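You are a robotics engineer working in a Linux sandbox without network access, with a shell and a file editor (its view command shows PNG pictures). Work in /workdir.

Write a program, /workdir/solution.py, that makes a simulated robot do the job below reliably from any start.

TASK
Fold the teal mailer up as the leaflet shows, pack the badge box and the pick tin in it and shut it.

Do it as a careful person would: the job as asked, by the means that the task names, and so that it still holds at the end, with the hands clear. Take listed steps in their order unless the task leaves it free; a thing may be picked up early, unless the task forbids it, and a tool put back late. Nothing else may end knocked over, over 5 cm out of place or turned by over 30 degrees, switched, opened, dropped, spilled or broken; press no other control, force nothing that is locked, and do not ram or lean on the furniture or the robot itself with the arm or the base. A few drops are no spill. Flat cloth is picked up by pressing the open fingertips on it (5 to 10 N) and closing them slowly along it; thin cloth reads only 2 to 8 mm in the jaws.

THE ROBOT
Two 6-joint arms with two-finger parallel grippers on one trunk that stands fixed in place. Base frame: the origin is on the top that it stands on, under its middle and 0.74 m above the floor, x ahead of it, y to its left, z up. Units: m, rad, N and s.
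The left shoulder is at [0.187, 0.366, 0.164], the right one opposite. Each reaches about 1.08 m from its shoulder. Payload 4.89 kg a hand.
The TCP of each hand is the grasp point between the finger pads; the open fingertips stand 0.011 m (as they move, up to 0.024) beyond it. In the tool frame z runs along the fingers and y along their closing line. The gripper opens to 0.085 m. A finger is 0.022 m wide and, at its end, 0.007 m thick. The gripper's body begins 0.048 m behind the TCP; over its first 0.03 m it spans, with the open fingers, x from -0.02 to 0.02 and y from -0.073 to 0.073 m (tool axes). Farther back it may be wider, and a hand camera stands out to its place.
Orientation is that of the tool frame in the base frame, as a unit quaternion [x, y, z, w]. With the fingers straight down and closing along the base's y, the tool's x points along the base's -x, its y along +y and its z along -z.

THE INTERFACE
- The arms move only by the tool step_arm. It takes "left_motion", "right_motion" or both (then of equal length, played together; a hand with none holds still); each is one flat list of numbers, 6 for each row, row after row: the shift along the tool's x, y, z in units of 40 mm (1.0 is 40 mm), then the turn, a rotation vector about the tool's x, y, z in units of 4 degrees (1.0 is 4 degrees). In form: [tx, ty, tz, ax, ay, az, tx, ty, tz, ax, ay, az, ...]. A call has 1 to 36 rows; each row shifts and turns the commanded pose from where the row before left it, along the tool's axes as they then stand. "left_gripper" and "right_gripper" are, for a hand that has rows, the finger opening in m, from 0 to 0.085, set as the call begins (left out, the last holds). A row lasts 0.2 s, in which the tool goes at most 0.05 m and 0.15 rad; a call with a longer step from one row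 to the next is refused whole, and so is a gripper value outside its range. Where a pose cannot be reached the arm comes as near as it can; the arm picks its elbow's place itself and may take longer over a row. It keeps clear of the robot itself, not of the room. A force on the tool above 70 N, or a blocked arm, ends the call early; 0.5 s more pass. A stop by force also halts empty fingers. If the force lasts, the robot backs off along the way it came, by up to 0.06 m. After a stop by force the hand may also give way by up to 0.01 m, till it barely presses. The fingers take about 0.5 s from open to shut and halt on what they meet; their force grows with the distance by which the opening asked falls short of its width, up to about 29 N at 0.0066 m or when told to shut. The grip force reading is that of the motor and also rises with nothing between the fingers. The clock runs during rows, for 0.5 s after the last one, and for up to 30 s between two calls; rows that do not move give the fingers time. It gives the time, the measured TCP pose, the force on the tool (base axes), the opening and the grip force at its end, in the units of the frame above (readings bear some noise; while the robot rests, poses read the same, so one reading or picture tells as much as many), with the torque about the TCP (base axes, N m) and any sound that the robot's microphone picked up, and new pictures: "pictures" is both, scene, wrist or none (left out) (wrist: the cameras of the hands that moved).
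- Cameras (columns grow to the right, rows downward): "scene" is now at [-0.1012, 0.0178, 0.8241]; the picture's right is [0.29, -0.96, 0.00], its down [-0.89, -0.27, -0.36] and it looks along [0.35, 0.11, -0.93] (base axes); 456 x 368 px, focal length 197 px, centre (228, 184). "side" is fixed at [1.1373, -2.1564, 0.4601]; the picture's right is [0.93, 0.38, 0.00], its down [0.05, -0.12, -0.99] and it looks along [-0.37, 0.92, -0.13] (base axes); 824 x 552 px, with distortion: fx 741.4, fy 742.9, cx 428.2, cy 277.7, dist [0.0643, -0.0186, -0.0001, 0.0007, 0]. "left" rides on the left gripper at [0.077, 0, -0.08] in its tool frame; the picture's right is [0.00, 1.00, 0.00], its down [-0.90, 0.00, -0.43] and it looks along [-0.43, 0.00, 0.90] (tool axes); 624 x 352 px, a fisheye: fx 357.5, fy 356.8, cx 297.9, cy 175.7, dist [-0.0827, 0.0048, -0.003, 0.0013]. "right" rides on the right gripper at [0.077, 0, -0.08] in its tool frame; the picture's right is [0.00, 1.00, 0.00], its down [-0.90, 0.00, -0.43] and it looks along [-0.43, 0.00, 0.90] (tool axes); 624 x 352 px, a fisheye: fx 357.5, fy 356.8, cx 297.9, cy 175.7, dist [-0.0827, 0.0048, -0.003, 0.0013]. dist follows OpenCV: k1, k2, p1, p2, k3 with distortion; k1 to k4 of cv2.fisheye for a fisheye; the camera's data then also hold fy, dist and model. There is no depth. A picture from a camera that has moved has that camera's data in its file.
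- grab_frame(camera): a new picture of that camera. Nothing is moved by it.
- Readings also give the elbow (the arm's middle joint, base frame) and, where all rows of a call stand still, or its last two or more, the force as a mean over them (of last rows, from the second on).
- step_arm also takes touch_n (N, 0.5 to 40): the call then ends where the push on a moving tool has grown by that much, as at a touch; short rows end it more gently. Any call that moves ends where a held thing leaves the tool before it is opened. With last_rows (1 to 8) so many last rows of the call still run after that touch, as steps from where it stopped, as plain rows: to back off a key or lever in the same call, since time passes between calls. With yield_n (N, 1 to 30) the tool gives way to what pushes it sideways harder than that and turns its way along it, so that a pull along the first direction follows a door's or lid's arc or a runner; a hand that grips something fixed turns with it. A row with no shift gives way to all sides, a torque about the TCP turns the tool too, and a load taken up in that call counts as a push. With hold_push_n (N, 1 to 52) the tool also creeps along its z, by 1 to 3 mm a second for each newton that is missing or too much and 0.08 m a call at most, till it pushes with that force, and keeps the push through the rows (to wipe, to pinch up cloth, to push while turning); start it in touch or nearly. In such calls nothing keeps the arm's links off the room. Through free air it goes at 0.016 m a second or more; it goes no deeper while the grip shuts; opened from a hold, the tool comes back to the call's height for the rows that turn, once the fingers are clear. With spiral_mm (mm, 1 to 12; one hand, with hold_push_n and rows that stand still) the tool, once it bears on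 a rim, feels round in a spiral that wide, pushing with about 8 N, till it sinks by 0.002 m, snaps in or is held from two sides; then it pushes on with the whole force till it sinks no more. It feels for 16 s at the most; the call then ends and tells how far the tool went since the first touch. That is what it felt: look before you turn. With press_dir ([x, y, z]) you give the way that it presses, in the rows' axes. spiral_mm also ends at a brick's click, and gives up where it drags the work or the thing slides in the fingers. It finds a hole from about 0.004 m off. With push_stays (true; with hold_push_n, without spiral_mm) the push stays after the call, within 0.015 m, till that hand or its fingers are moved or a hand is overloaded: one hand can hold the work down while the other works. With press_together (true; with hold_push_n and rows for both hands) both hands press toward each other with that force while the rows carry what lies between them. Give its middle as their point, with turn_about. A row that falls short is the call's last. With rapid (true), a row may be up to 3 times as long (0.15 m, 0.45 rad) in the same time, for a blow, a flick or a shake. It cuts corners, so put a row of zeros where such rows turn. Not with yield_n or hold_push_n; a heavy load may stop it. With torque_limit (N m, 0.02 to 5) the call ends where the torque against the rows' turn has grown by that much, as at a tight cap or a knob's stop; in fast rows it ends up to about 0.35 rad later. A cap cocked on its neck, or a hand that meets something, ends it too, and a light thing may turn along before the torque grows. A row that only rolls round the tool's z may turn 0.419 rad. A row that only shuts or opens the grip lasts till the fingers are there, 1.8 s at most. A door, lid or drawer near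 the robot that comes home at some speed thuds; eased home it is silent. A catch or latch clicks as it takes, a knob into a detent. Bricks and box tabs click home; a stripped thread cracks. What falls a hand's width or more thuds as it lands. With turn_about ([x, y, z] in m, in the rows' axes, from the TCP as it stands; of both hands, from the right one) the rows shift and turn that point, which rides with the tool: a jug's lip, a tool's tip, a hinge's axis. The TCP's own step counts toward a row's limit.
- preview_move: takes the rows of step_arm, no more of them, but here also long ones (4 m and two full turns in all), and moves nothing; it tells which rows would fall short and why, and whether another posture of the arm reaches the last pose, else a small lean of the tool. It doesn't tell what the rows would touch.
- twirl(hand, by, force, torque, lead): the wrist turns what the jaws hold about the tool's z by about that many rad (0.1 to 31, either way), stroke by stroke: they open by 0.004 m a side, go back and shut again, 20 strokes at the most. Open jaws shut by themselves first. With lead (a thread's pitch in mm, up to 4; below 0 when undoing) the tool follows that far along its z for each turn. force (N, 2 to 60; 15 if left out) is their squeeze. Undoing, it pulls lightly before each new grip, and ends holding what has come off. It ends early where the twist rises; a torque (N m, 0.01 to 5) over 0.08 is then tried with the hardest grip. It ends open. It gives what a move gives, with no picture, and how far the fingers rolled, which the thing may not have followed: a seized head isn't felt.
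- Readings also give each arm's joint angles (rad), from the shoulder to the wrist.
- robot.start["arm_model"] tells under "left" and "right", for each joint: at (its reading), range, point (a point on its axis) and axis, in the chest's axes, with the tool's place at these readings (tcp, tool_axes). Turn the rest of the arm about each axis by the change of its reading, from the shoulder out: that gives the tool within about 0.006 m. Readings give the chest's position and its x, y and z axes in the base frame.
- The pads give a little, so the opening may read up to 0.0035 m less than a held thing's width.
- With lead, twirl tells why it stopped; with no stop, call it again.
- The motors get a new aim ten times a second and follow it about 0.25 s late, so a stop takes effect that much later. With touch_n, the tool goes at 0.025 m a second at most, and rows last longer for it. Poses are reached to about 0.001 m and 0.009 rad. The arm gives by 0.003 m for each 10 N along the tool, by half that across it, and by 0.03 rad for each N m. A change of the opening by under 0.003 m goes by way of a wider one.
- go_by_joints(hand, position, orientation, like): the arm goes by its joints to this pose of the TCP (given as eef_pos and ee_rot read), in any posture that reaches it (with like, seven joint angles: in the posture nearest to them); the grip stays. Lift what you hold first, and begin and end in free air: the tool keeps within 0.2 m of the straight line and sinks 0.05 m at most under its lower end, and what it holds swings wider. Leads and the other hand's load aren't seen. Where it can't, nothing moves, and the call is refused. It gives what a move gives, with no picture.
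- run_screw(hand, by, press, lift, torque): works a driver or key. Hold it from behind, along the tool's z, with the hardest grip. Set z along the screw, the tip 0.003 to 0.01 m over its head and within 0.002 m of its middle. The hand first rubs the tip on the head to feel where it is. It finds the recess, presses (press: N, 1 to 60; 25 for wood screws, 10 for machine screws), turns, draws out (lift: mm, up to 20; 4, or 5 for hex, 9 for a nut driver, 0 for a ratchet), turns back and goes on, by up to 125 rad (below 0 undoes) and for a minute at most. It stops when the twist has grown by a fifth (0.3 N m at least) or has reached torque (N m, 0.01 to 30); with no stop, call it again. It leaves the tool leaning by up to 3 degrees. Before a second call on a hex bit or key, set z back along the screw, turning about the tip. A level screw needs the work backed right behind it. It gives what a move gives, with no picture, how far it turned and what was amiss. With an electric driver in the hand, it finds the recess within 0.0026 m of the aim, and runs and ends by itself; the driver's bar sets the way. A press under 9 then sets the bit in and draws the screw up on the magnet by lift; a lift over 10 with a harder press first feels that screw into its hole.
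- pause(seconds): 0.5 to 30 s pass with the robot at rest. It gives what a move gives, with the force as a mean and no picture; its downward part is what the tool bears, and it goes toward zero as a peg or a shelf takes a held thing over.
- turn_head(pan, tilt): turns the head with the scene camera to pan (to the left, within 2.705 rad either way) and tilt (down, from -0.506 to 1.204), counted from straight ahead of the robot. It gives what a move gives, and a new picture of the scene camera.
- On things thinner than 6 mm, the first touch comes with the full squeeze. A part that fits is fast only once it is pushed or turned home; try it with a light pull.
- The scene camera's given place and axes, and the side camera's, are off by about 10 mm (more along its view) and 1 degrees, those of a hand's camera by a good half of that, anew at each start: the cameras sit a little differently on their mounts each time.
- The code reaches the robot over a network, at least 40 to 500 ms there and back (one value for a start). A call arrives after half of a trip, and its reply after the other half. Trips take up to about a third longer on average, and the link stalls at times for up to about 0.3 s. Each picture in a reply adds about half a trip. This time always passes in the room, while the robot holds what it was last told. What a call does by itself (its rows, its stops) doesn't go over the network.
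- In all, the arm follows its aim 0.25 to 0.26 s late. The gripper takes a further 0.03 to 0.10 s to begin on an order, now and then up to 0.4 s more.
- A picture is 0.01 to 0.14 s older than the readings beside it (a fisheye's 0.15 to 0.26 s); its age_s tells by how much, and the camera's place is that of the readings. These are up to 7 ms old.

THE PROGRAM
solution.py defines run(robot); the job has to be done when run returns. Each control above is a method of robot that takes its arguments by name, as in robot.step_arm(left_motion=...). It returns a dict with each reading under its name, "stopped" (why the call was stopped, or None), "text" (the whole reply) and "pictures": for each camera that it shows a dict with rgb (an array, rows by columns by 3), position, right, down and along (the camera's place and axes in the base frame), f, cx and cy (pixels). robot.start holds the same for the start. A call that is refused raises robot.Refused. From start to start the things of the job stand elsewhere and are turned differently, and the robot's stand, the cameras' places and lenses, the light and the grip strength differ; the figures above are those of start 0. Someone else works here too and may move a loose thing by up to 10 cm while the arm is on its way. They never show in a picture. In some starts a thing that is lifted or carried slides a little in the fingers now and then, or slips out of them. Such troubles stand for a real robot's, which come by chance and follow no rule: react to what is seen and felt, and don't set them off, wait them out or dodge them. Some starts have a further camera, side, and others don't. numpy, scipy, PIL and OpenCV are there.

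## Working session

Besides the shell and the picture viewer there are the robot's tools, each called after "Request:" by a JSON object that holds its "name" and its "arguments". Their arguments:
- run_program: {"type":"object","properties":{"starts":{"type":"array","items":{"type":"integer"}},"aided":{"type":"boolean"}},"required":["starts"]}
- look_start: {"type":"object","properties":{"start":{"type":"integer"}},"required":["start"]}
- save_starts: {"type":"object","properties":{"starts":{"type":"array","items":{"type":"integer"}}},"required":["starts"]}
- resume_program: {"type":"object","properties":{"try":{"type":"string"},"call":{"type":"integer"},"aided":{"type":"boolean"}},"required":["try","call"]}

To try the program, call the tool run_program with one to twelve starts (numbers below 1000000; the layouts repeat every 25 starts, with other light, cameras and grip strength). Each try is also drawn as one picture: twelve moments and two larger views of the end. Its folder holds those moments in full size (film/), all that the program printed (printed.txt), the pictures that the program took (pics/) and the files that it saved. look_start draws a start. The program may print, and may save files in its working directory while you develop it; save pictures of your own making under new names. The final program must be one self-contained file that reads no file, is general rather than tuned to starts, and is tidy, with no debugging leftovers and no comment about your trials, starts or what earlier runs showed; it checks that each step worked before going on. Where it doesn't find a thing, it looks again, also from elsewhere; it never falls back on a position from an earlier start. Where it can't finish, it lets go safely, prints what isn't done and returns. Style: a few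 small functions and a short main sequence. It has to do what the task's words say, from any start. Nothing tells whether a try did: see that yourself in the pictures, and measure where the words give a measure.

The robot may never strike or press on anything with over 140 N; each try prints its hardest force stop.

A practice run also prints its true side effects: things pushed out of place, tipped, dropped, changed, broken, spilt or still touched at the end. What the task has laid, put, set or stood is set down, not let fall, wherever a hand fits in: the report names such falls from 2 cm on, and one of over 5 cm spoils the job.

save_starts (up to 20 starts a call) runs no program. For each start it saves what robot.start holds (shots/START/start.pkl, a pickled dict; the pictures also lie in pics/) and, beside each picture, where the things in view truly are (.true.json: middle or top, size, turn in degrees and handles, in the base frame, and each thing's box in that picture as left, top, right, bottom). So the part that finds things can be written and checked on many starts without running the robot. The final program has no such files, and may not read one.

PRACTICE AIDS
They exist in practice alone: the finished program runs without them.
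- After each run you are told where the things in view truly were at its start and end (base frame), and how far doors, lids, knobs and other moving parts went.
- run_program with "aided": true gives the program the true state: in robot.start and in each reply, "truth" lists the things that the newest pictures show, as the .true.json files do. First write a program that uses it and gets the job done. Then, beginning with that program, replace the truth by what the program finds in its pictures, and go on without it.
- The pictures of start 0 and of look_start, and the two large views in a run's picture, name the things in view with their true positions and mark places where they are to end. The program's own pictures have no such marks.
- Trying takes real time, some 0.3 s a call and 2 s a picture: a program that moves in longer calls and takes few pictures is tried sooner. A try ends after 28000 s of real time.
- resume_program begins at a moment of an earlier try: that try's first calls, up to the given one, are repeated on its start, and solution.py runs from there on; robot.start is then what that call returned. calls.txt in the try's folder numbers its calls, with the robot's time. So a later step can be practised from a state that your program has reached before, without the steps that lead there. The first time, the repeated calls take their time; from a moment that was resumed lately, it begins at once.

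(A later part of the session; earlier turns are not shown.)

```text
truly, at the end (base frame, m): teal mailer middle [0.307, 0.101, 0.002], turned 67.0 degrees; badge box middle [0.173, -0.259, 0.009], turned 168.0 degrees; teal mailer inside top [0.303, 0.102, 0.003], turned 67.0 degrees; pick tin middle [0.264, 0.398, 0.008], turned -71.0 degrees; teal mailer tuck flap middle [0.257, 0.122, 0.188], turned to 11.3 degrees (shut 90.0, open 0.0); teal mailer left lid wing middle [0.218, 0.037, 0.112], turned to 0.6 degrees (shut 90.0, open 0.0); teal mailer right lid wing middle [0.291, 0.209, 0.112], turned to 0.3 degrees (shut 90.0, open 0.0); teal mailer left front ear middle [0.308, 0.012, 0.034], turned to 87.0 degrees (shut 90.0, open 0.0); teal mailer lid middle [0.255, 0.123, 0.111], turned to 1.3 degrees (shut 90.0, open 0.0); teal mailer front wall middle [0.361, 0.078, 0.03], turned to 77.7 degrees (shut 90.0, open 0.0); teal mailer right front ear middle [0.371, 0.159, 0.034], turned to 92.1 degrees (shut 90.0, open 0.0); teal mailer right inner wall middle [0.375, 0.261, 0.025], turned to 21.9 degrees (shut 90.0, open 0.0); teal mailer left back ear middle [0.246, 0.036, 0.031], turned to 81.4 degrees (shut 90.0, open 0.0); teal mailer right wall top middle [0.364, 0.234, 0.01], turned to -0.3 degrees (shut 90.0, open 0.0); teal mailer left outer wall middle [0.263, -0.003, 0.002], turned to 0.2 degrees (shut 90.0, open 0.0); teal mailer right outer wall middle [0.351, 0.204, 0.006], turned to 7.8 degrees (shut 90.0, open 0.0)
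truly, parts that move: teal mailer left inner wall turns from 90 (shut) to 0 (open) degrees: 0 at the start, 0 to 2 on the way, 0.9 at the end; teal mailer left wall top turns from 90 (shut) to 0 (open) degrees: 0 at the start, -1.4 to 0 on the way, -0.9 at the end; teal mailer left front ear turns from 90 (shut) to 0 (open) degrees: -0 at the start, -27.6 to 165.8 on the way, 87 at the end; teal mailer left outer wall turns from 90 (shut) to 0 (open) degrees: -0 at the start, -0.9 to 0.3 on the way, 0.2 at the end; teal mailer front wall turns from 90 (shut) to 0 (open) degrees: 0 at the start, -0.2 to 148.2 on the way, 77.7 at the end; teal mailer right front ear turns from 90 (shut) to 0 (open) degrees: -0 at the start, -27.6 to 164.3 on the way, 92.1 at the end; teal mailer right outer wall turns from 90 (shut) to 0 (open) degrees: -0 at the start, -0.2 to 18.3 on the way, 7.8 at the end; teal mailer back wall turns from 90 (shut) to 0 (open) degrees: -0 at the start, -0.2 to 148.8 on the way, 87.1 at the end
survey 10 (0.271 0.133 125) err(0.1 -1.9 0.1) leaflet (-0.217 0.140 87) badge(0.176 -0.254 169) pick (0.266 0.396 108) pan (-170 170) (-170 170) | cal 8 err(-1.0 0.3 -0.0) (97 97 96 97 92 97 96 99)
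54 slide r23 -> 96% () err(-0.9 -1.1 -0.2) (0.309 0.109 68)
73 tuck l23 -> 97% (59) err(-0.8 -0.6 -0.0) tuck=44
107 B l35 -> 97% (0) err(-1.1 -1.2 -0.1) B=86 tuck=13 eB+=-14 eB-=-14
140 F r41 -> 98% (94) err(-1.1 -0.1 0.1) tuck14/10 F=85 eF+=-9 eF-=-8
178 eB+ l23 -> 89% (22) err(-1.0 -0.6 0.1) tuck14/10 eB+=77
201 eF+ l16 -> 96% (9) err(-1.0 -0.5 0.0) tuck13/10 eF+82/86 eF+=82
224 eB- r17 -> 81% (23) err(-0.6 -0.6 0.2) F67/70 eB-81/84 eB-=81
246 eF- r46 -> 95% (6) err(-0.3 -0.5 0.2) eF-84/87 eF-=84
266 wall+ l16 [the left hand stopped: stopped in row 2 (left hand): the force on the tool changed by as much as was asked; th] -> 95% (28 4 54) err(-0.2 0.2 0.1) eF-83/87 eF+77/80 i+43/22 t+-15/-0 F=86 B=86 eF+=70 eB+=79 o+=4 t+=-15 i+=43
306 eF+ l6 -> 96% (9) err(-0.5 -0.3 -0.0) tuck15/11 eF+86/89 i+43/22 t+-15/-0 eF+=86
329 wall+ l16 [the left hand stopped: stopped in row 2 (left hand): the force on the tool changed by as much as was asked; th] -> 96% (29 4 54) err(-0.4 -0.4 0.0) eF-83/87 eF+84/89 i+37/22 F=86 B=87 eF+=70 eB+=79 o+=5 t+=-12 i+=37
358 eF+ l2 -> 96% (9) err(-0.6 0.2 0.1) tuck15/11 eF+86/90 i+38/22 t+-12/-0 eF+=86
381 wall+ l16 [the left hand stopped: stopped in row 2 (left hand): the force on the tool changed by as much as was asked; th] -> 96% (28 5 54) err(-0.0 -0.4 0.1) eF-83/87 eF+85/90 i+35/22 F=86 B=87 eF+=70 eB+=78 o+=5 t+=-9 i+=35
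410 eF+ l4 -> 96% (9) err(-0.7 -0.1 0.1) tuck15/11 eF+87/91 i+34/22 t+-9/-0 eF+=87
433 wall+ l16 [the left hand stopped: stopped in row 2 (left hand): the force on the tool changed by as much as was asked; th] -> 96% (29 5 54) err(-0.5 -0.0 0.0) tuck14/11 eF-83/87 eF+86/91 i+34/22 t+-10/-0 F=86 B=87 eF+=70 eB+=78 o+=6 t+=-10 i+=34
462 eF+ l4 -> 96% (7) err(-0.3 0.1 0.0) tuck15/11 eF+86/91 i+35/22 t+-10/-0 eF+=86
485 wall+ l16 [the left hand stopped: stopped in row 2 (left hand): the force on the tool changed by as much as was asked; th] -> 96% (28 3 54) err(0.1 -0.2 0.2) eF-83/87 eF+85/91 i+41/22 F=86 B=87 eF+=70 eB+=79 o+=6 t+=-14 i+=41
516 eF+ l2 -> 95% (8) err(-0.1 -0.0 0.1) tuck15/11 eF-84/87 eF+89/92 i+41/22 t+-14/-0 eF+=89
Not done: wall+, wall- and what follows.
[the step 'front ear+' does not succeed]
real 1566 sim 1016 calls 540

start 3007: the program ran to its end; ended at 796 s after 397 calls; force stops 0; side effects: none; picture: runs/085_start3007/film.png
truly, at the start (base frame, m): teal mailer middle [0.26, -0.001, 0.002], turned 97.0 degrees; badge box middle [0.138, -0.275, 0.009], turned -149.0 degrees; teal mailer inside top [0.257, -0.002, 0.003], turned 97.0 degrees; pick tin middle [0.171, 0.342, 0.008], turned -4.0 degrees
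truly, at the end (base frame, m): teal mailer middle [0.302, 0.137, 0.002], turned 82.0 degrees; badge box middle [0.138, -0.275, 0.009], turned -149.0 degrees; teal mailer inside top [0.298, 0.138, 0.003], turned 82.0 degrees; pick tin middle [0.171, 0.342, 0.008], turned -4.0 degrees; teal mailer tuck flap middle [0.256, 0.144, 0.187], turned to 11.6 degrees (shut 90.0, open 0.0); teal mailer left lid wing middle [0.235, 0.053, 0.112], turned to 0.6 degrees (shut 90.0, open 0.0); teal mailer lid middle [0.248, 0.145, 0.111], turned to 5.4 degrees (shut 90.0, open 0.0); teal mailer right lid wing middle [0.262, 0.238, 0.112], turned to 0.3 degrees (shut 90.0, open 0.0); teal mailer left front ear middle [0.32, 0.051, 0.03], turned to 82.9 degrees (shut 90.0, open 0.0); teal mailer front wall middle [0.355, 0.13, 0.031], turned to 87.8 degrees (shut 90.0, open 0.0); teal mailer left back ear middle [0.259, 0.059, 0.031], turned to 81.0 degrees (shut 90.0, open 0.0); teal mailer right front ear middle [0.344, 0.213, 0.03], turned to 87.1 degrees (shut 90.0, open 0.0); teal mailer right inner wall middle [0.327, 0.31, 0.023], turned to 20.2 degrees (shut 90.0, open 0.0); teal mailer left outer wall middle [0.285, 0.026, 0.002], turned to 0.4 degrees (shut 90.0, open 0.0); teal mailer left wall top middle [0.281, -0.007, 0.002], turned to -0.8 degrees (shut 90.0, open 0.0); teal mailer left inner wall middle [0.276, -0.039, 0.002], turned to 0.8 degrees (shut 90.0, open 0.0)
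truly, parts that move: teal mailer left outer wall turns from 90 (shut) to 0 (open) degrees: -0 at the start, -0.6 to 0.5 on the way, 0.4 at the end; teal mailer left front ear turns from 90 (shut) to 0 (open) degrees: -0 at the start, -28 to 159 on the way, 82.9 at the end; teal mailer front wall turns from 90 (shut) to 0 (open) degrees: -0 at the start, -0 to 148.8 on the way, 87.8 at the end; teal mailer left wall top turns from 90 (shut) to 0 (open) degrees: 0 at the start, -1.8 to 0 on the way, -0.8 at the end; teal mailer left back ear turns from 90 (shut) to 0 (open) degrees: 0 at the start, -25.9 to 171.3 on the way, 81 at the end; teal mailer back wall turns from 90 (shut) to 0 (open) degrees: -0 at the start, -0.2 to 147.5 on the way, 86.7 at the end; teal mailer left inner wall turns from 90 (shut) to 0 (open) degrees: 0 at the start, 0 to 2.9 on the way, 0.8 at the end; teal mailer right outer wall turns from 90 (shut) to 0 (open) degrees: -0 at the start, -0.2 to 17.7 on the way, 17.7 at the end
survey 10 (0.262 -0.001 98) err(-0.4 -2.2 0.5) leaflet (-0.250 0.100 74) badge(0.141 -0.275 31) pick (0.172 0.355 -180) pan (-170 170) (-170 170) | cal 8 err(0.3 0.5 -0.1) (98 99 97 97 98 98 98 98)
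53 slide r65 -> 98% () err(0.0 0.7 -0.1) (0.255 0.069 59)
74 tuck l25 -> 98% (60) err(-0.9 0.6 -0.4) tuck=43
108 B l21 -> 98% (0) err(0.1 0.4 -0.3) B=85 tuck=13 eB+=-12 eB-=-12
142 F r41 -> 98% (94) err(0.9 1.7 -0.0) F=86 eF+=-11 eF-=-9
183 eB+ l27 -> 95% (23) err(0.5 1.0 -0.1) eB+=78
206 eF+ l17 -> 97% (9) err(0.4 1.3 -0.0) eF+=82
229 slide l95 -> 97% () err(1.1 0.8 -0.4) (0.312 0.121 94)
246 slide l92 -> 97% () err(0.7 1.3 -0.1) (0.293 0.137 75)
262 eB- r19 -> 96% (26) err(1.2 0.9 -0.2) eB-=88
283 eF- r59 -> 95% (7) err(0.9 0.8 -0.3) eF-79/83 eF-=79
306 wall+ l16 [the left hand stopped: stopped in row 2 (left hand): the force on the tool changed by as much as was asked; th] -> 97% (29 2 54) err(1.5 1.0 -0.3) tuck15/12 eF-79/83 lid1/5 i+43/20 F=86 B=84 eF+=70 eB+=79 o+=4 t+=-16 i+=43
345 eF+ l13 -> 96% (9) err(1.2 1.0 -0.2) tuck16/12 eF-80/83 lid1/5 i+43/20 eB-82/85 t+-16/-0 eF+=85
367 wall+ l16 [the left hand stopped: stopped in row 2 (left hand): the force on the tool changed by as much as was asked; th] -> 96% (29 2 54) err(1.4 1.4 -0.1) tuck15/12 lid1/5 eF-79/83 i+43/20 B89/86 F=86 B=89 eF+=70 eB+=79 o+=5 t+=-16 i+=43
397 ?
Not done: front ear+ and what follows.
[there is no place for the mailer where the arms can work on it]
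real 1182 sim 796 calls 397

start 3009: the program ran to its end; ended at 817 s after 416 calls; force stops 0; side effects: none; picture: runs/085_start3009/film.png
truly, at the start (base frame, m): teal mailer middle [0.165, -0.057, 0.002], turned 65.0 degrees; badge box middle [0.203, -0.327, 0.009], turned 0.0 degrees; teal mailer inside top [0.161, -0.055, 0.003], turned 65.0 degrees; pick tin middle [0.18, 0.351, 0.008], turned 78.0 degrees
truly, at the end (base frame, m): teal mailer middle [0.213, -0.04, 0.002], turned 56.0 degrees; badge box middle [0.203, -0.327, 0.009], turned 0.0 degrees; teal mailer inside top [0.209, -0.037, 0.003], turned 56.0 degrees; pick tin middle [0.18, 0.351, 0.008], turned 78.0 degrees; teal mailer tuck flap middle [0.176, -0.015, 0.187], turned to 12.0 degrees (shut 90.0, open 0.0); teal mailer left lid wing middle [0.116, -0.087, 0.112], turned to 0.6 degrees (shut 90.0, open 0.0); teal mailer lid middle [0.169, -0.01, 0.111], turned to 5.1 degrees (shut 90.0, open 0.0); teal mailer right lid wing middle [0.217, 0.07, 0.112], turned to -12.6 degrees (shut 90.0, open 0.0); teal mailer left front ear middle [0.192, -0.124, 0.03], turned to 85.4 degrees (shut 90.0, open 0.0); teal mailer front wall middle [0.257, -0.07, 0.031], turned to 88.2 degrees (shut 90.0, open 0.0); teal mailer right front ear middle [0.283, 0.009, 0.03], turned to 90.3 degrees (shut 90.0, open 0.0); teal mailer left back ear middle [0.14, -0.092, 0.031], turned to 79.7 degrees (shut 90.0, open 0.0); teal mailer right inner wall middle [0.31, 0.104, 0.024], turned to 22.7 degrees (shut 90.0, open 0.0); teal mailer left outer wall middle [0.149, -0.133, 0.002], turned to 0.2 degrees (shut 90.0, open 0.0); teal mailer left wall top middle [0.131, -0.16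, 0.002], turned to -0.0 degrees (shut 90.0, open 0.0); teal mailer left inner wall middle [0.113, -0.187, 0.002], turned to -0.0 degrees (shut 90.0, open 0.0)
truly, parts that move: teal mailer right front ear turns from 90 (shut) to 0 (open) degrees: -0 at the start, -29.1 to 166.2 on the way, 90.3 at the end; teal mailer right wall top turns from 90 (shut) to 0 (open) degrees: 0 at the start, -0.2 to 11.8 on the way, -0.1 at the end; teal mailer right inner wall turns from 90 (shut) to 0 (open) degrees: 0 at the start, 0 to 53.2 on the way, 22.7 at the end; teal mailer right outer wall turns from 90 (shut) to 0 (open) degrees: -0 at the start, -0.7 to 18.5 on the way, 18.5 at the end; teal mailer front wall turns from 90 (shut) to 0 (open) degrees: 0 at the start, 0 to 149 on the way, 88.2 at the end; teal mailer right back ear turns from 90 (shut) to 0 (open) degrees: 0 at the start, -27.6 to 160.4 on the way, 84.1 at the end; teal mailer back wall turns from 90 (shut) to 0 (open) degrees: -0 at the start, -0.1 to 148.1 on the way, 87.4 at the end; teal mailer right lid wing turns from 90 (shut) to 0 (open) degrees: 0 at the start, -12.6 to 0.3 on the way, -12.6 at the end
survey 10 (0.164 -0.053 64) err(2.9 2.6 -0.6) leaflet (-0.350 0.040 -67) badge(0.201 -0.323 -180) pick (0.185 0.353 79) pan (-170 170) (-170 170) | cal 8 err(-1.5 -0.0 0.1) (97 98 85 95 98 97 98 98)
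53 slide l26 -> 98% () err(-0.9 1.2 -0.2) (0.223 -0.039 126)
72 tuck r32 -> 98% (59) err(-1.3 1.2 -0.2) tuck=49
108 B r13 -> 95% (0) err(-0.8 1.0 -0.4) w+0/-13 B=86 tuck=14 eB+=-13 eB-=-12
141 F r23 -> 95% (92) err(-0.4 2.0 0.0) w+0/-13 F=86 eF+=-11 eF-=-11
177 eB- r22 -> 90% (21) err(-0.2 1.4 0.1) w+0/-13 eB-78/81 eB-=78
199 eF- r19 -> 94% (6) err(-0.2 2.1 0.2) w+0/-13 eF-83/86 eF-=83
221 slide l113 -> 94% () err(-2.3 0.6 -0.3) tuck14/11 w+0/-13 (0.210 -0.036 56)
239 eB+ l26 -> 91% (23) err(-3.2 0.5 -0.2) tuck17/11 w+0/-13 eB+81/84 eB+=81
260 eF+ l29 -> 95% (9) err(-2.8 0.5 0.2) tuck18/11 eF+83/87 w+0/-13 eF+=83
284 wall+ l16 [the left hand stopped: stopped in row 2 (left hand): the force on the tool changed by as much as was asked; th] -> 89% (28 5 54) err(-2.5 0.5 -0.3) tuck18/12 lid1/5 w+0/-13 eF+82/87 i+8/23 F=87 B=84 eF+=70 eB+=81 o+=4 t+=16 i+=8
321 eF+ l11 -> 91% (9) err(-2.6 0.6 -0.2) tuck19/12 w+0/-13 lid1/5 eF+86/89 i+8/23 t+16/-0 eF+=86
343 wall+ l16 [the left hand stopped: stopped in row 2 (left hand): the force on the tool changed by as much as was asked; th] -> 89% (28 5 54) err(-2.2 0.6 -0.1) tuck19/12 lid1/5 w+0/-13 eF+84/89 i+7/23 F=86 B=85 eF+=70 eB+=82 o+=3 t+=19 i+=7
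370 eF+ l8 -> 92% (9) err(-2.4 0.4 -0.1) tuck19/12 w+0/-13 lid1/5 eF+86/90 i+7/23 eB-77/80 t+19/-0 eF+=86
389 wall+ l16 [the left hand stopped: stopped in row 2 (left hand): the force on the tool changed by as much as was asked; th] -> 89% (29 5 54) err(-1.5 0.9 -0.1) tuck19/12 lid1/5 w+0/-13 eF+87/90 i+8/23 F=86 B=89 eF+=70 eB+=83 o+=3 t+=20 i+=8
416 ?
Not done: front ear+ and what follows.
[there is no place for the mailer where the arms can work on it]
real 1158 sim 817 calls 416

start 3010: the program ran to its end; ended at 906 s after 379 calls; force stops 0; side effects: none; picture: runs/085_start3010/film.png
truly, at the start (base frame, m): teal mailer middle [0.193, -0.048, 0.002], turned 67.0 degrees; badge box middle [0.216, -0.325, 0.009], turned -43.0 degrees; teal mailer inside top [0.19, -0.047, 0.003], turned 67.0 degrees; pick tin middle [0.086, 0.295, 0.008], turned -57.0 degrees
truly, at the end (base frame, m): teal mailer middle [0.209, 0.032, 0.002], turned 125.0 degrees; badge box middle [0.216, -0.325, 0.009], turned -43.0 degrees; teal mailer inside top [0.206, 0.03, 0.003], turned 125.0 degrees; pick tin middle [0.086, 0.295, 0.008], turned -57.0 degrees; teal mailer tuck flap middle [0.166, 0.002, 0.188], turned to 11.8 degrees (shut 90.0, open 0.0); teal mailer right lid wing middle [0.11, 0.077, 0.112], turned to 0.3 degrees (shut 90.0, open 0.0); teal mailer lid middle [0.163, 0.0, 0.111], turned to 1.5 degrees (shut 90.0, open 0.0); teal mailer left lid wing middle [0.216, -0.077, 0.112], turned to 0.6 degrees (shut 90.0, open 0.0); teal mailer right front ear middle [0.189, 0.114, 0.03], turned to 91.4 degrees (shut 90.0, open 0.0); teal mailer front wall middle [0.253, 0.062, 0.031], turned to 88.5 degrees (shut 90.0, open 0.0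); teal mailer left front ear middle [0.279, -0.017, 0.03], turned to 89.4 degrees (shut 90.0, open 0.0); teal mailer right back ear middle [0.136, 0.083, 0.031], turned to 81.5 degrees (shut 90.0, open 0.0); teal mailer left inner wall middle [0.308, -0.112, 0.022], turned to 23.5 degrees (shut 90.0, open 0.0); teal mailer right outer wall middle [0.145, 0.125, 0.002], turned to 0.3 degrees (shut 90.0, open 0.0); teal mailer right wall top middle [0.126, 0.152, 0.002], turned to -0.0 degrees (shut 90.0, open 0.0); teal mailer right inner wall middle [0.108, 0.179, 0.002], turned to -0.0 degrees (shut 90.0, open 0.0)
truly, parts that move: teal mailer right front ear turns from 90 (shut) to 0 (open) degrees: -0 at the start, -28.9 to 171.4 on the way, 91.4 at the end; teal mailer right wall top turns from 90 (shut) to 0 (open) degrees: 0 at the start, 0 to 0 on the way, -0 at the end; teal mailer right inner wall turns from 90 (shut) to 0 (open) degrees: 0 at the start, 0 to 0 on the way, -0 at the end; teal mailer right outer wall turns from 90 (shut) to 0 (open) degrees: -0 at the start, -0.2 to 0.3 on the way, 0.3 at the end; teal mailer front wall turns from 90 (shut) to 0 (open) degrees: 0 at the start, 0 to 149 on the way, 88.5 at the end; teal mailer right back ear turns from 90 (shut) to 0 (open) degrees: 0 at the start, -27.8 to 153.9 on the way, 81.5 at the end; teal mailer back wall turns from 90 (shut) to 0 (open) degrees: -0 at the start, -0.2 to 148.4 on the way, 87.4 at the end; teal mailer left front ear turns from 90 (shut) to 0 (open) degrees: -0 at the start, -28.9 to 165.2 on the way, 89.4 at the end
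survey 10 (0.198 -0.045 66) err(4.3 -3.6 -0.9) leaflet (-0.258 0.050 83) badge(0.215 -0.325 135) pick (0.095 0.295 124) pan (-170 170) (-170 170) | cal 8 err(0.0 -0.6 -0.1) (97 97 95 97 98 97 99 98)
53 slide l44 -> 97% () err(0.4 -0.3 0.0) (0.218 -0.067 11)
72 tuck l17 -> 99% (64) err(0.4 0.1 0.0) tuck=50
107 B l25 -> 97% (1) err(-0.3 0.1 0.1) B=87 tuck=12 eB+=-13 eB-=-14
139 F l6 -> 87% (45) err(-0.3 -0.1 0.1) F=86 eF+=-11 eF-=-9
181 eB+ l33 -> 96% (24) err(-0.8 0.9 0.1) eB+=80
205 eF+ l13 -> 93% (10) err(-0.5 -0.4 -0.2) eF+86/92 eF+=86
228 slide l83 -> 96% () err(-0.4 0.2 -0.1) eF+87/92 (0.208 0.029 125)
245 eB- r25 -> 87% (23) err(0.0 -0.2 0.1) eB-=80
267 eF- r24 -> 93% (5) err(-0.3 -0.1 -0.1) eF-84/88 eF-=84
290 wall- r16 [the right hand stopped: stopped in row 2 (right hand): the force on the tool changed by as much as was asked; ] -> 93% (29 5 54) err(-0.2 0.2 -0.2) eF+87/91 eF-84/88 i-7/24 F=87 B=87 eF-=70 eB-=80 o-=3 t-=18 i-=7
327 eF- r2 -> 92% (5) err(0.1 -0.0 -0.2) eF-85/90 i-7/23 t-18/-0 eF-=85
350 wall- r16 [the right hand stopped: stopped in row 2 (right hand): the force on the tool changed by as much as was asked; ] -> 92% (29 4 54) err(-0.3 0.6 -0.5) eF+87/91 eF-85/89 i-43/24 F=87 B=88 eF-=70 eB-=81 o-=4 t-=-15 i-=43
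379 ?
Not done: front ear- and what follows.
[there is no place for the mailer where the arms can work on it]
real 1229 sim 905 calls 379

start 3011: the program ran to its end; ended at 1635 s after 709 calls; force stops 0; side effects: none; picture: runs/085_start3011/film.png
truly, at the start (base frame, m): teal mailer middle [0.058, -0.15, 0.002], turned -83.0 degrees; badge box middle [0.173, 0.27, 0.009], turned -43.0 degrees; teal mailer inside top [0.062, -0.15, 0.003], turned -83.0 degrees; pick tin middle [0.253, -0.602, 0.008], turned -99.0 degrees; leaflet middle [0.55, -0.146, 0.133], turned -96.0 degrees; teal mailer tuck flap middle [0.296, -0.122, 0.002], turned to -0.0 degrees (shut 90.0, open 0.0); teal mailer left lid wing middle [0.209, -0.038, 0.002], turned to 0.0 degrees (shut 90.0, open 0.0); teal mailer lid middle [0.219, -0.131, 0.002], turned to -0.0 degrees (shut 90.0, open 0.0); teal mailer right lid wing middle [0.231, -0.224, 0.002], turned to 0.0 degrees (shut 90.0, open 0.0); teal mailer back wall middle [0.14, -0.141, 0.002], turned to -0.0 degrees (shut 90.0, open 0.0); teal mailer left back ear middle [0.126, -0.039, 0.002], turned to 0.0 degrees (shut 90.0, open 0.0); teal mailer right back ear middle [0.151, -0.243, 0.002], turned to 0.0 degrees (shut 90.0, open 0.0); teal mailer left outer wall middle [0.045, -0.038, 0.002], turned to -0.0 degrees (shut 90.0, open 0.0)
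truly, at the end (base frame, m): teal mailer middle [0.325, 0.08, 0.002], turned -129.0 degrees; badge box middle [0.173, 0.27, 0.009], turned -43.0 degrees; teal mailer inside top [0.328, 0.078, 0.003], turned -129.0 degrees; pick tin middle [0.253, -0.602, 0.008], turned -99.0 degrees; teal mailer tuck flap middle [0.367, 0.046, 0.188], turned to 12.3 degrees (shut 90.0, open 0.0); teal mailer left lid wing middle [0.429, 0.116, 0.112], turned to -0.6 degrees (shut 90.0, open 0.0); teal mailer right lid wing middle [0.31, -0.028, 0.112], turned to -0.1 degrees (shut 90.0, open 0.0); teal mailer left front ear middle [0.35, 0.166, 0.033], turned to 83.3 degrees (shut 90.0, open 0.0); teal mailer lid middle [0.369, 0.044, 0.111], turned to 1.2 degrees (shut 90.0, open 0.0); teal mailer front wall middle [0.28, 0.117, 0.03], turned to 80.3 degrees (shut 90.0, open 0.0); teal mailer right front ear middle [0.248, 0.041, 0.033], turned to 93.4 degrees (shut 90.0, open 0.0); teal mailer left inner wall middle [0.435, 0.216, 0.022], turned to 21.3 degrees (shut 90.0, open 0.0); teal mailer left back ear middle [0.404, 0.127, 0.031], turned to 75.2 degrees (shut 90.0, open 0.0); teal mailer left wall top middle [0.417, 0.193, 0.008], turned to -0.3 degrees (shut 90.0, open 0.0); teal mailer left outer wall middle [0.396, 0.168, 0.005], turned to 6.0 degrees (shut 90.0, open 0.0); teal mailer right back ear middle [0.298, -0.002, 0.031], turned to 85.9 degrees (shut 90.0, open 0.0)
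truly, parts that move: teal mailer tuck flap turns from 90 (shut) to 0 (open) degrees: -0 at the start, -0 to 96.1 on the way, 12.3 at the end; teal mailer left lid wing turns from 90 (shut) to 0 (open) degrees: 0 at the start, -0.6 to 0.8 on the way, -0.6 at the end; teal mailer lid turns from 90 (shut) to 0 (open) degrees: -0 at the start, -1.2 to 4.1 on the way, 1.2 at the end; teal mailer right lid wing turns from 90 (shut) to 0 (open) degrees: 0 at the start, -0.2 to 0.6 on the way, -0.1 at the end; teal mailer back wall turns from 90 (shut) to 0 (open) degrees: -0 at the start, -0.2 to 148.8 on the way, 86.8 at the end; teal mailer left back ear turns from 90 (shut) to 0 (open) degrees: 0 at the start, -28.7 to 158.5 on the way, 75.2 at the end; teal mailer right back ear turns from 90 (shut) to 0 (open) degrees: 0 at the start, -28.7 to 158.3 on the way, 85.9 at the end; teal mailer left outer wall turns from 90 (shut) to 0 (open) degrees: -0 at the start, -0.2 to 11.2 on the way, 6 at the end
 -1.0 -0.1) eB+=78
269 eF+ l14 -> 94% (9) err(-0.8 -0.3 -0.2) eF+=89
291 slide r50 -> 92% () err(1.5 0.3 0.1) (0.299 -0.080 -95)
309 eB- l24 -> 88% (21) err(1.4 -0.0 -0.0) eF--6/-12 F121/73 eB-=80
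330 eF- l37 [the left hand stopped: stopped in row 3 (left hand): the force on the tool changed by as much as was asked; th] -> 89% (7) err(1.4 0.5 -0.0) eB+75/63 eF-82/-12 eF-=82
350 wall- l13 [the left hand stopped: stopped in row 2 (left hand): the force on the tool changed by as much as was asked; th] -> 94% (17 2 53) err(1.2 -0.0 0.0) eF-82/-11 i-45/21 F=83 B=87 eF-=70 eB-=80 o-=5 t-=-19 i-=45
386 slide l57 -> 92% () err(0.2 0.6 -0.2) eF-70/-11 eF+85/88 i-44/21 t--19/-0 (0.323 0.003 -73)
404 eB+ r18 -> 92% (22) err(-0.3 0.4 -0.3) eF-70/-11 eF+84/70 i-44/21 t--19/-0 eB+=84
425 eF+ r42 -> 93% (0) err(0.0 -0.1 -0.4) eF-70/-11 eF+109/93 eB-78/75 i-44/21 eB+84/87 -> 92% (19) err(-0.4 -0.2 -0.0) eF-69/-11 eF+88/93 i-45/21 eB+84/87 eF+=88
450 eF- l30 -> 90% (21) err(0.5 -0.2 -0.3) i-45/21 eF+86/90 t--19/-0 eF-=-11
472 slide l76 -> 91% () err(0.6 0.7 -0.2) i-44/21 eF+86/90 t--19/-0 (0.328 0.076 -130)
488 eF- l32 -> 87% (0) err(0.7 -0.1 -0.1) eF-40/83 i-44/21 eF+85/89 t--19/-0 -> 89% (2) err(0.6 0.2 0.1) eF-39/83 i-44/21 eF+86/89 t--19/-0 -> 89% (19) err(0.8 0.1 0.0) i-44/21 t--19/-0 eF-=83
521 wall+ r13 [the right hand stopped: fell short] -> 91% (27 1 54) err(0.5 1.4 0.3) i-44/21 t--19/-0 F=75 B=88 eF+=70 eB+=84 o+=-6 t+=-15 i+=32
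544 eF+ r5 -> 86% (16) err(0.6 1.7 0.1) eF+90/93 i-45/21 t--19/-0 eF+=90
565 wall+ r13 [the right hand stopped: fell short] -> 90% (27 1 54) err(0.7 1.3 0.1) i-45/21 t--19/-0 eF+90/93 F=75 B=88 eF+=70 eB+=84 o+=-6 t+=-15 i+=32
587 eF+ r5 -> 88% (16) err(0.3 1.3 0.1) eF+90/93 i-45/21 t--19/-0 eF+=90
609 wall+ r13 [the right hand stopped: fell short] -> 91% (27 1 54) err(0.5 1.4 0.2) i-44/21 t--19/-0 eF+90/93 F=75 B=87 eF+=70 eB+=84 o+=-6 t+=-15 i+=32
630 eF+ r7 MOVED? err(-5.8 17.6 -5.5) B87/80 eF+70/93 t--19/-0 F75/88 i-44/21 [the mailer has been moved] -> 94% (16) err(0.7 0.8 0.2) F72/88 i-43/21 t--19/-0 eF+88/93 eF+=88
646 slide l76 -> 92% () err(0.4 0.8 -0.0) i-43/21 t--19/-0 eF+90/93 (0.326 0.078 -129)
663 wall+ r14 [the right hand stopped: fell short] -> 92% (28 1 54) err(0.9 0.9 -0.1) i-44/21 t--19/-0 eF+90/93 F=86 B=87 eF+=70 eB+=84 o+=-6 t+=-15 i+=32
686 eF+ r3 -> 87% (8) err(0.6 0.8 0.1) eF+90/93 i-45/21 t--19/-0 eF+=90
Not done: wall+, wall- and what follows.
[the step 'front ear+' does not succeed]
real 2240 sim 1634 calls 709

start 3017: the program ran to its end; ended at 832 s after 361 calls; force stops 0; side effects: none; picture: runs/085_start3017/film.png
truly, at the start (base frame, m): teal mailer middle [0.173, -0.079, 0.002], turned 118.0 degrees; badge box middle [0.2, -0.362, 0.009], turned 32.0 degrees; teal mailer inside top [0.17, -0.081, 0.003], turned 118.0 degrees; pick tin middle [0.116, 0.282, 0.008], turned -173.0 degrees; teal mailer left front ear middle [0.292, -0.133, 0.002], turned to -0.0 degrees (shut 90.0, open 0.0); teal mailer front wall middle [0.246, -0.041, 0.002], turned to 0.0 degrees (shut 90.0, open 0.0); teal mailer right front ear middle [0.197, 0.05, 0.002], turned to -0.0 degrees (shut 90.0, open 0.0); teal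 mailer left outer wall middle [0.226, -0.179, 0.002], turned to -0.0 degrees (shut 90.0, open 0.0); teal mailer left wall top middle [0.241, -0.208, 0.002], turned to 0.0 degrees (shut 90.0, open 0.0); teal mailer left inner wall middle [0.256, -0.237, 0.002], turned to 0.0 degrees (shut 90.0, open 0.0)
truly, at the end (base frame, m): teal mailer middle [0.213, -0.049, 0.002], turned 56.0 degrees; badge box middle [0.2, -0.362, 0.009], turned 32.0 degrees; teal mailer inside top [0.21, -0.047, 0.003], turned 56.0 degrees; pick tin middle [0.116, 0.282, 0.008], turned -173.0 degrees; teal mailer tuck flap middle [0.174, -0.022, 0.187], turned to 12.7 degrees (shut 90.0, open 0.0); teal mailer left lid wing middle [0.116, -0.096, 0.112], turned to 0.6 degrees (shut 90.0, open 0.0); teal mailer right lid wing middle [0.221, 0.059, 0.112], turned to 0.3 degrees (shut 90.0, open 0.0); teal mailer lid middle [0.168, -0.019, 0.111], turned to 2.9 degrees (shut 90.0, open 0.0); teal mailer left front ear middle [0.193, -0.133, 0.03], turned to 86.2 degrees (shut 90.0, open 0.0); teal mailer front wall middle [0.257, -0.079, 0.031], turned to 88.0 degrees (shut 90.0, open 0.0); teal mailer right front ear middle [0.283, 0.0, 0.03], turned to 90.7 degrees (shut 90.0, open 0.0); teal mailer left back ear middle [0.141, -0.1, 0.03], turned to 83.2 degrees (shut 90.0, open 0.0); teal mailer right inner wall middle [0.311, 0.095, 0.022], turned to 23.2 degrees (shut 90.0, open 0.0); teal mailer left outer wall middle [0.15, -0.142, 0.002], turned to 0.2 degrees (shut 90.0, open 0.0); teal mailer left wall top middle [0.131, -0.17, 0.002], turned to -0.0 degrees (shut 90.0, open 0.0); teal mailer left inner wall middle [0.113, -0.196, 0.002], turned to -0.0 degrees (shut 90.0, open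 0.0)
truly, parts that move: teal mailer left front ear turns from 90 (shut) to 0 (open) degrees: -0 at the start, -27.8 to 162.1 on the way, 86.2 at the end; teal mailer front wall turns from 90 (shut) to 0 (open) degrees: 0 at the start, 0 to 148.6 on the way, 88 at the end; teal mailer right front ear turns from 90 (shut) to 0 (open) degrees: -0 at the start, -27.8 to 168.3 on the way, 90.7 at the end; teal mailer left outer wall turns from 90 (shut) to 0 (open) degrees: -0 at the start, -0.1 to 0.3 on the way, 0.2 at the end; teal mailer left wall top turns from 90 (shut) to 0 (open) degrees: 0 at the start, 0 to 0 on the way, -0 at the end; teal mailer left inner wall turns from 90 (shut) to 0 (open) degrees: 0 at the start, 0 to 0 on the way, -0 at the end; teal mailer back wall turns from 90 (shut) to 0 (open) degrees: -0 at the start, -0.2 to 148.7 on the way, 87.9 at the end; teal mailer left back ear turns from 90 (shut) to 0 (open) degrees: 0 at the start, -28.6 to 162.9 on the way, 83.2 at the end
survey 10 (0.175 -0.078 117) err(-0.5 -2.0 -0.8) leaflet (-0.287 0.002 75) badge(0.205 -0.371 32) pick (0.124 0.283 -180) pan (-170 170) (-170 170) | cal 8 err(-0.3 -0.0 0.2) (98 97 98 98 97 98 97 98)
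56 slide l25 -> 98% () err(-1.4 -0.7 0.0) (0.219 -0.072 125)
73 tuck r21 -> 98% (58) err(-1.7 -0.6 -0.1) tuck=45
108 B r21 -> 98% (0) err(-0.5 -0.8 0.1) B=86 tuck=14 eB+=-14 eB-=-14
139 F r18 -> 97% (93) err(-0.8 0.2 0.2) tuck15/12 F=85 eF+=-10 eF-=-8
175 eB- r2 -> 91% (21) err(-0.6 -0.1 0.1) tuck15/12 eB-=83
197 eF- r16 -> 95% (7) err(-0.8 -0.1 0.1) eF-=84
217 slide l76 -> 96% () err(-0.5 -0.1 -0.2) (0.213 -0.045 56)
233 eB+ l29 -> 88% (22) err(-0.6 -0.8 -0.2) eB+80/84 eB+=80
255 eF+ l26 -> 94% (7) err(-0.4 -0.6 -0.2) tuck16/12 eF+84/89 eF+=84
277 wall+ l14 [the left hand stopped: stopped in row 2 (left hand): the force on the tool changed by as much as was asked; th] -> 95% (29 3 54) err(-0.8 -0.5 -0.2) tuck16/13 eF+83/89 i+7/23 F=87 B=84 eF+=70 eB+=80 o+=4 t+=16 i+=7
313 eF+ l10 -> 95% (8) err(-0.8 -0.8 -0.2) tuck16/13 eF+86/91 i+7/23 t+16/-0 eF+=86
335 wall+ l13 [the left hand stopped: stopped in row 2 (left hand): the force on the tool changed by as much as was asked; th] -> 96% (29 5 54) err(-0.0 -0.5 -0.1) tuck17/13 eF+84/91 i+7/23 F=86 B=88 eF+=70 eB+=82 o+=3 t+=19 i+=7
361 ?
Not done: front ear+ and what follows.
[there is no place for the mailer where the arms can work on it]
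real 1125 sim 831 calls 361

start 3018: the program ran to its end; ended at 1095 s after 557 calls; force stops 0; side effects: none; picture: runs/085_start3018/film.png
truly, at the start (base frame, m): teal mailer middle [0.111, -0.192, 0.002], turned -118.0 degrees; badge box middle [0.196, 0.214, 0.009], turned 76.0 degrees; teal mailer inside top [0.115, -0.194, 0.003], turned -118.0 degrees; pick tin middle [0.258, -0.559, 0.008], turned 63.0 degrees; leaflet middle [0.563, -0.179, 0.133], turned -83.0 degrees; teal mailer left lid wing middle [0.299, -0.186, 0.002], turned to 0.0 degrees (shut 90.0, open 0.0); teal mailer left back ear middle [0.231, -0.139, 0.002], turned to 0.0 degrees (shut 90.0, open 0.0); teal mailer left inner wall middle [0.195, -0.035, 0.002], turned to 0.0 degrees (shut 90.0, open 0.0); teal mailer left wall top middle [0.18, -0.063, 0.002], turned to 0.0 degrees (shut 90.0, open 0.0); blue dish towel middle [0.586, 0.285, 0.019]; teal mailer left outer wall middle [0.164, -0.092, 0.002], turned to -0.0 degrees (shut 90.0, open 0.0); teal mailer tuck flap middle [0.322, -0.304, 0.002], turned to -0.0 degrees (shut 90.0, open 0.0); teal mailer lid middle [0.254, -0.268, 0.002], turned to -0.0 degrees (shut 90.0, open 0.0)
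truly, at the end (base frame, m): teal mailer middle [0.298, -0.147, 0.002], turned 105.0 degrees; badge box middle [0.196, 0.214, 0.009], turned 76.0 degrees; teal mailer inside top [0.294, -0.148, 0.003], turned 105.0 degrees; pick tin middle [0.258, -0.559, 0.008], turned 63.0 degrees; leaflet middle [0.563, -0.179, 0.133], turned -83.0 degrees; teal mailer tuck flap middle [0.244, -0.162, 0.188], turned to 12.2 degrees (shut 90.0, open 0.0); teal mailer left lid wing middle [0.267, -0.253, 0.112], turned to 0.6 degrees (shut 90.0, open 0.0); teal mailer left front ear middle [0.353, -0.218, 0.033], turned to 82.1 degrees (shut 90.0, open 0.0); teal mailer right lid wing middle [0.217, -0.072, 0.112], turned to 0.3 degrees (shut 90.0, open 0.0); teal mailer lid middle [0.242, -0.163, 0.111], turned to 1.3 degrees (shut 90.0, open 0.0); teal mailer front wall middle [0.353, -0.132, 0.03], turned to 81.2 degrees (shut 90.0, open 0.0); teal mailer right front ear middle [0.31, -0.061, 0.033], turned to 90.3 degrees (shut 90.0, open 0.0); teal mailer right inner wall middle [0.252, 0.02, 0.025], turned to 21.3 degrees (shut 90.0, open 0.0); teal mailer left back ear middle [0.29, -0.236, 0.031], turned to 80.9 degrees (shut 90.0, open 0.0); teal mailer right wall top middle [0.259, -0.007, 0.01], turned to -0.0 degrees (shut 90.0, open 0.0); teal mailer left outer wall middle [0.328, -0.256, 0.002], turned to 0.2 degrees (shut 90.0, open 0.0)
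truly, parts that move: teal mailer left lid wing turns from 90 (shut) to 0 (open) degrees: 0 at the start, 0 to 5.2 on the way, 0.6 at the end; teal mailer left back ear turns from 90 (shut) to 0 (open) degrees: 0 at the start, -28.5 to 156.8 on the way, 80.9 at the end; teal mailer left inner wall turns from 90 (shut) to 0 (open) degrees: 0 at the start, -0.1 to 0 on the way, -0.1 at the end; teal mailer left wall top turns from 90 (shut) to 0 (open) degrees: 0 at the start, 0 to 2 on the way, 0.4 at the end; teal mailer left outer wall turns from 90 (shut) to 0 (open) degrees: -0 at the start, -0.2 to 0.6 on the way, 0.2 at the end; teal mailer tuck flap turns from 90 (shut) to 0 (open) degrees: -0 at the start, -0 to 95.3 on the way, 12.2 at the end; teal mailer lid turns from 90 (shut) to 0 (open) degrees: -0 at the start, -0 to 4.1 on the way, 1.3 at the end; teal mailer back wall turns from 90 (shut) to 0 (open) degrees: -0 at the start, -0.2 to 148.6 on the way, 86.4 at the end
.570 -0.182 -83) badge(0.201 0.224 77) pick (0.262 -0.562 63) pan (-170 170) (-170 170) | cal 8 err(-0.2 0.3 -0.0) (99 98 94 95 98 99 99 98)
56 slide l22 -> 98% () err(-0.6 0.3 -0.0) (0.201 -0.070 -139)
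75 tuck r60 -> 98% (64) err(-0.9 0.6 0.1) tuck=46
111 B l32 -> 97% (0) err(-0.4 0.5 -0.0) B=86 tuck=12 eB+=-13 eB-=-14
142 F l40 -> 89% (45) err(-0.1 0.7 -0.1) F=86 eF+=-9 eF-=-9
180 eB- l39 [the left hand stopped: stopped in row 3 (left hand): the force on the tool changed by as much as was asked; th] -> 96% (24) err(-0.5 1.0 -0.0) eB-=-13
201 eB- l39 -> 95% (19) err(-0.1 0.8 -0.1) eB-=80
222 eF- l38 -> 94% (9) err(-0.4 1.1 -0.0) eF-=84
243 slide l27 -> 97% () err(0.5 -0.5 -0.1) (0.293 -0.139 113)
259 eB+ l18 -> 96% (27) err(-0.3 -0.2 -0.5) eB+=89
285 eF+ l59 -> 96% (9) err(0.3 -0.3 -0.2) eF+=81
307 wall+ l16 [the left hand stopped: stopped in row 2 (left hand): the force on the tool changed by as much as was asked; th] -> 96% (30 4 54) err(0.5 -0.3 -0.2) eF+81/84 i+14/21 F=86 B=87 eF+=70 eB+=89 o+=4 t+=10 i+=14
343 eF+ l2 -> 96% (7) err(0.1 -0.3 -0.1) tuck15/12 i+14/21 eB-78/81 t+10/-0 eF+=84
365 wall+ l16 [the left hand stopped: stopped in row 2 (left hand): the force on the tool changed by as much as was asked; th] -> 96% (30 6 54) err(0.5 -0.2 -0.0) eF-78/82 i+13/21 F=86 B=87 eF+=70 eB+=90 o+=3 t+=13 i+=13
390 eF+ l3 -> 96% (5) err(0.5 -0.3 -0.1) tuck15/12 eF-79/82 eF+85/89 i+13/21 eB-78/81 t+13/-0 eF+=85
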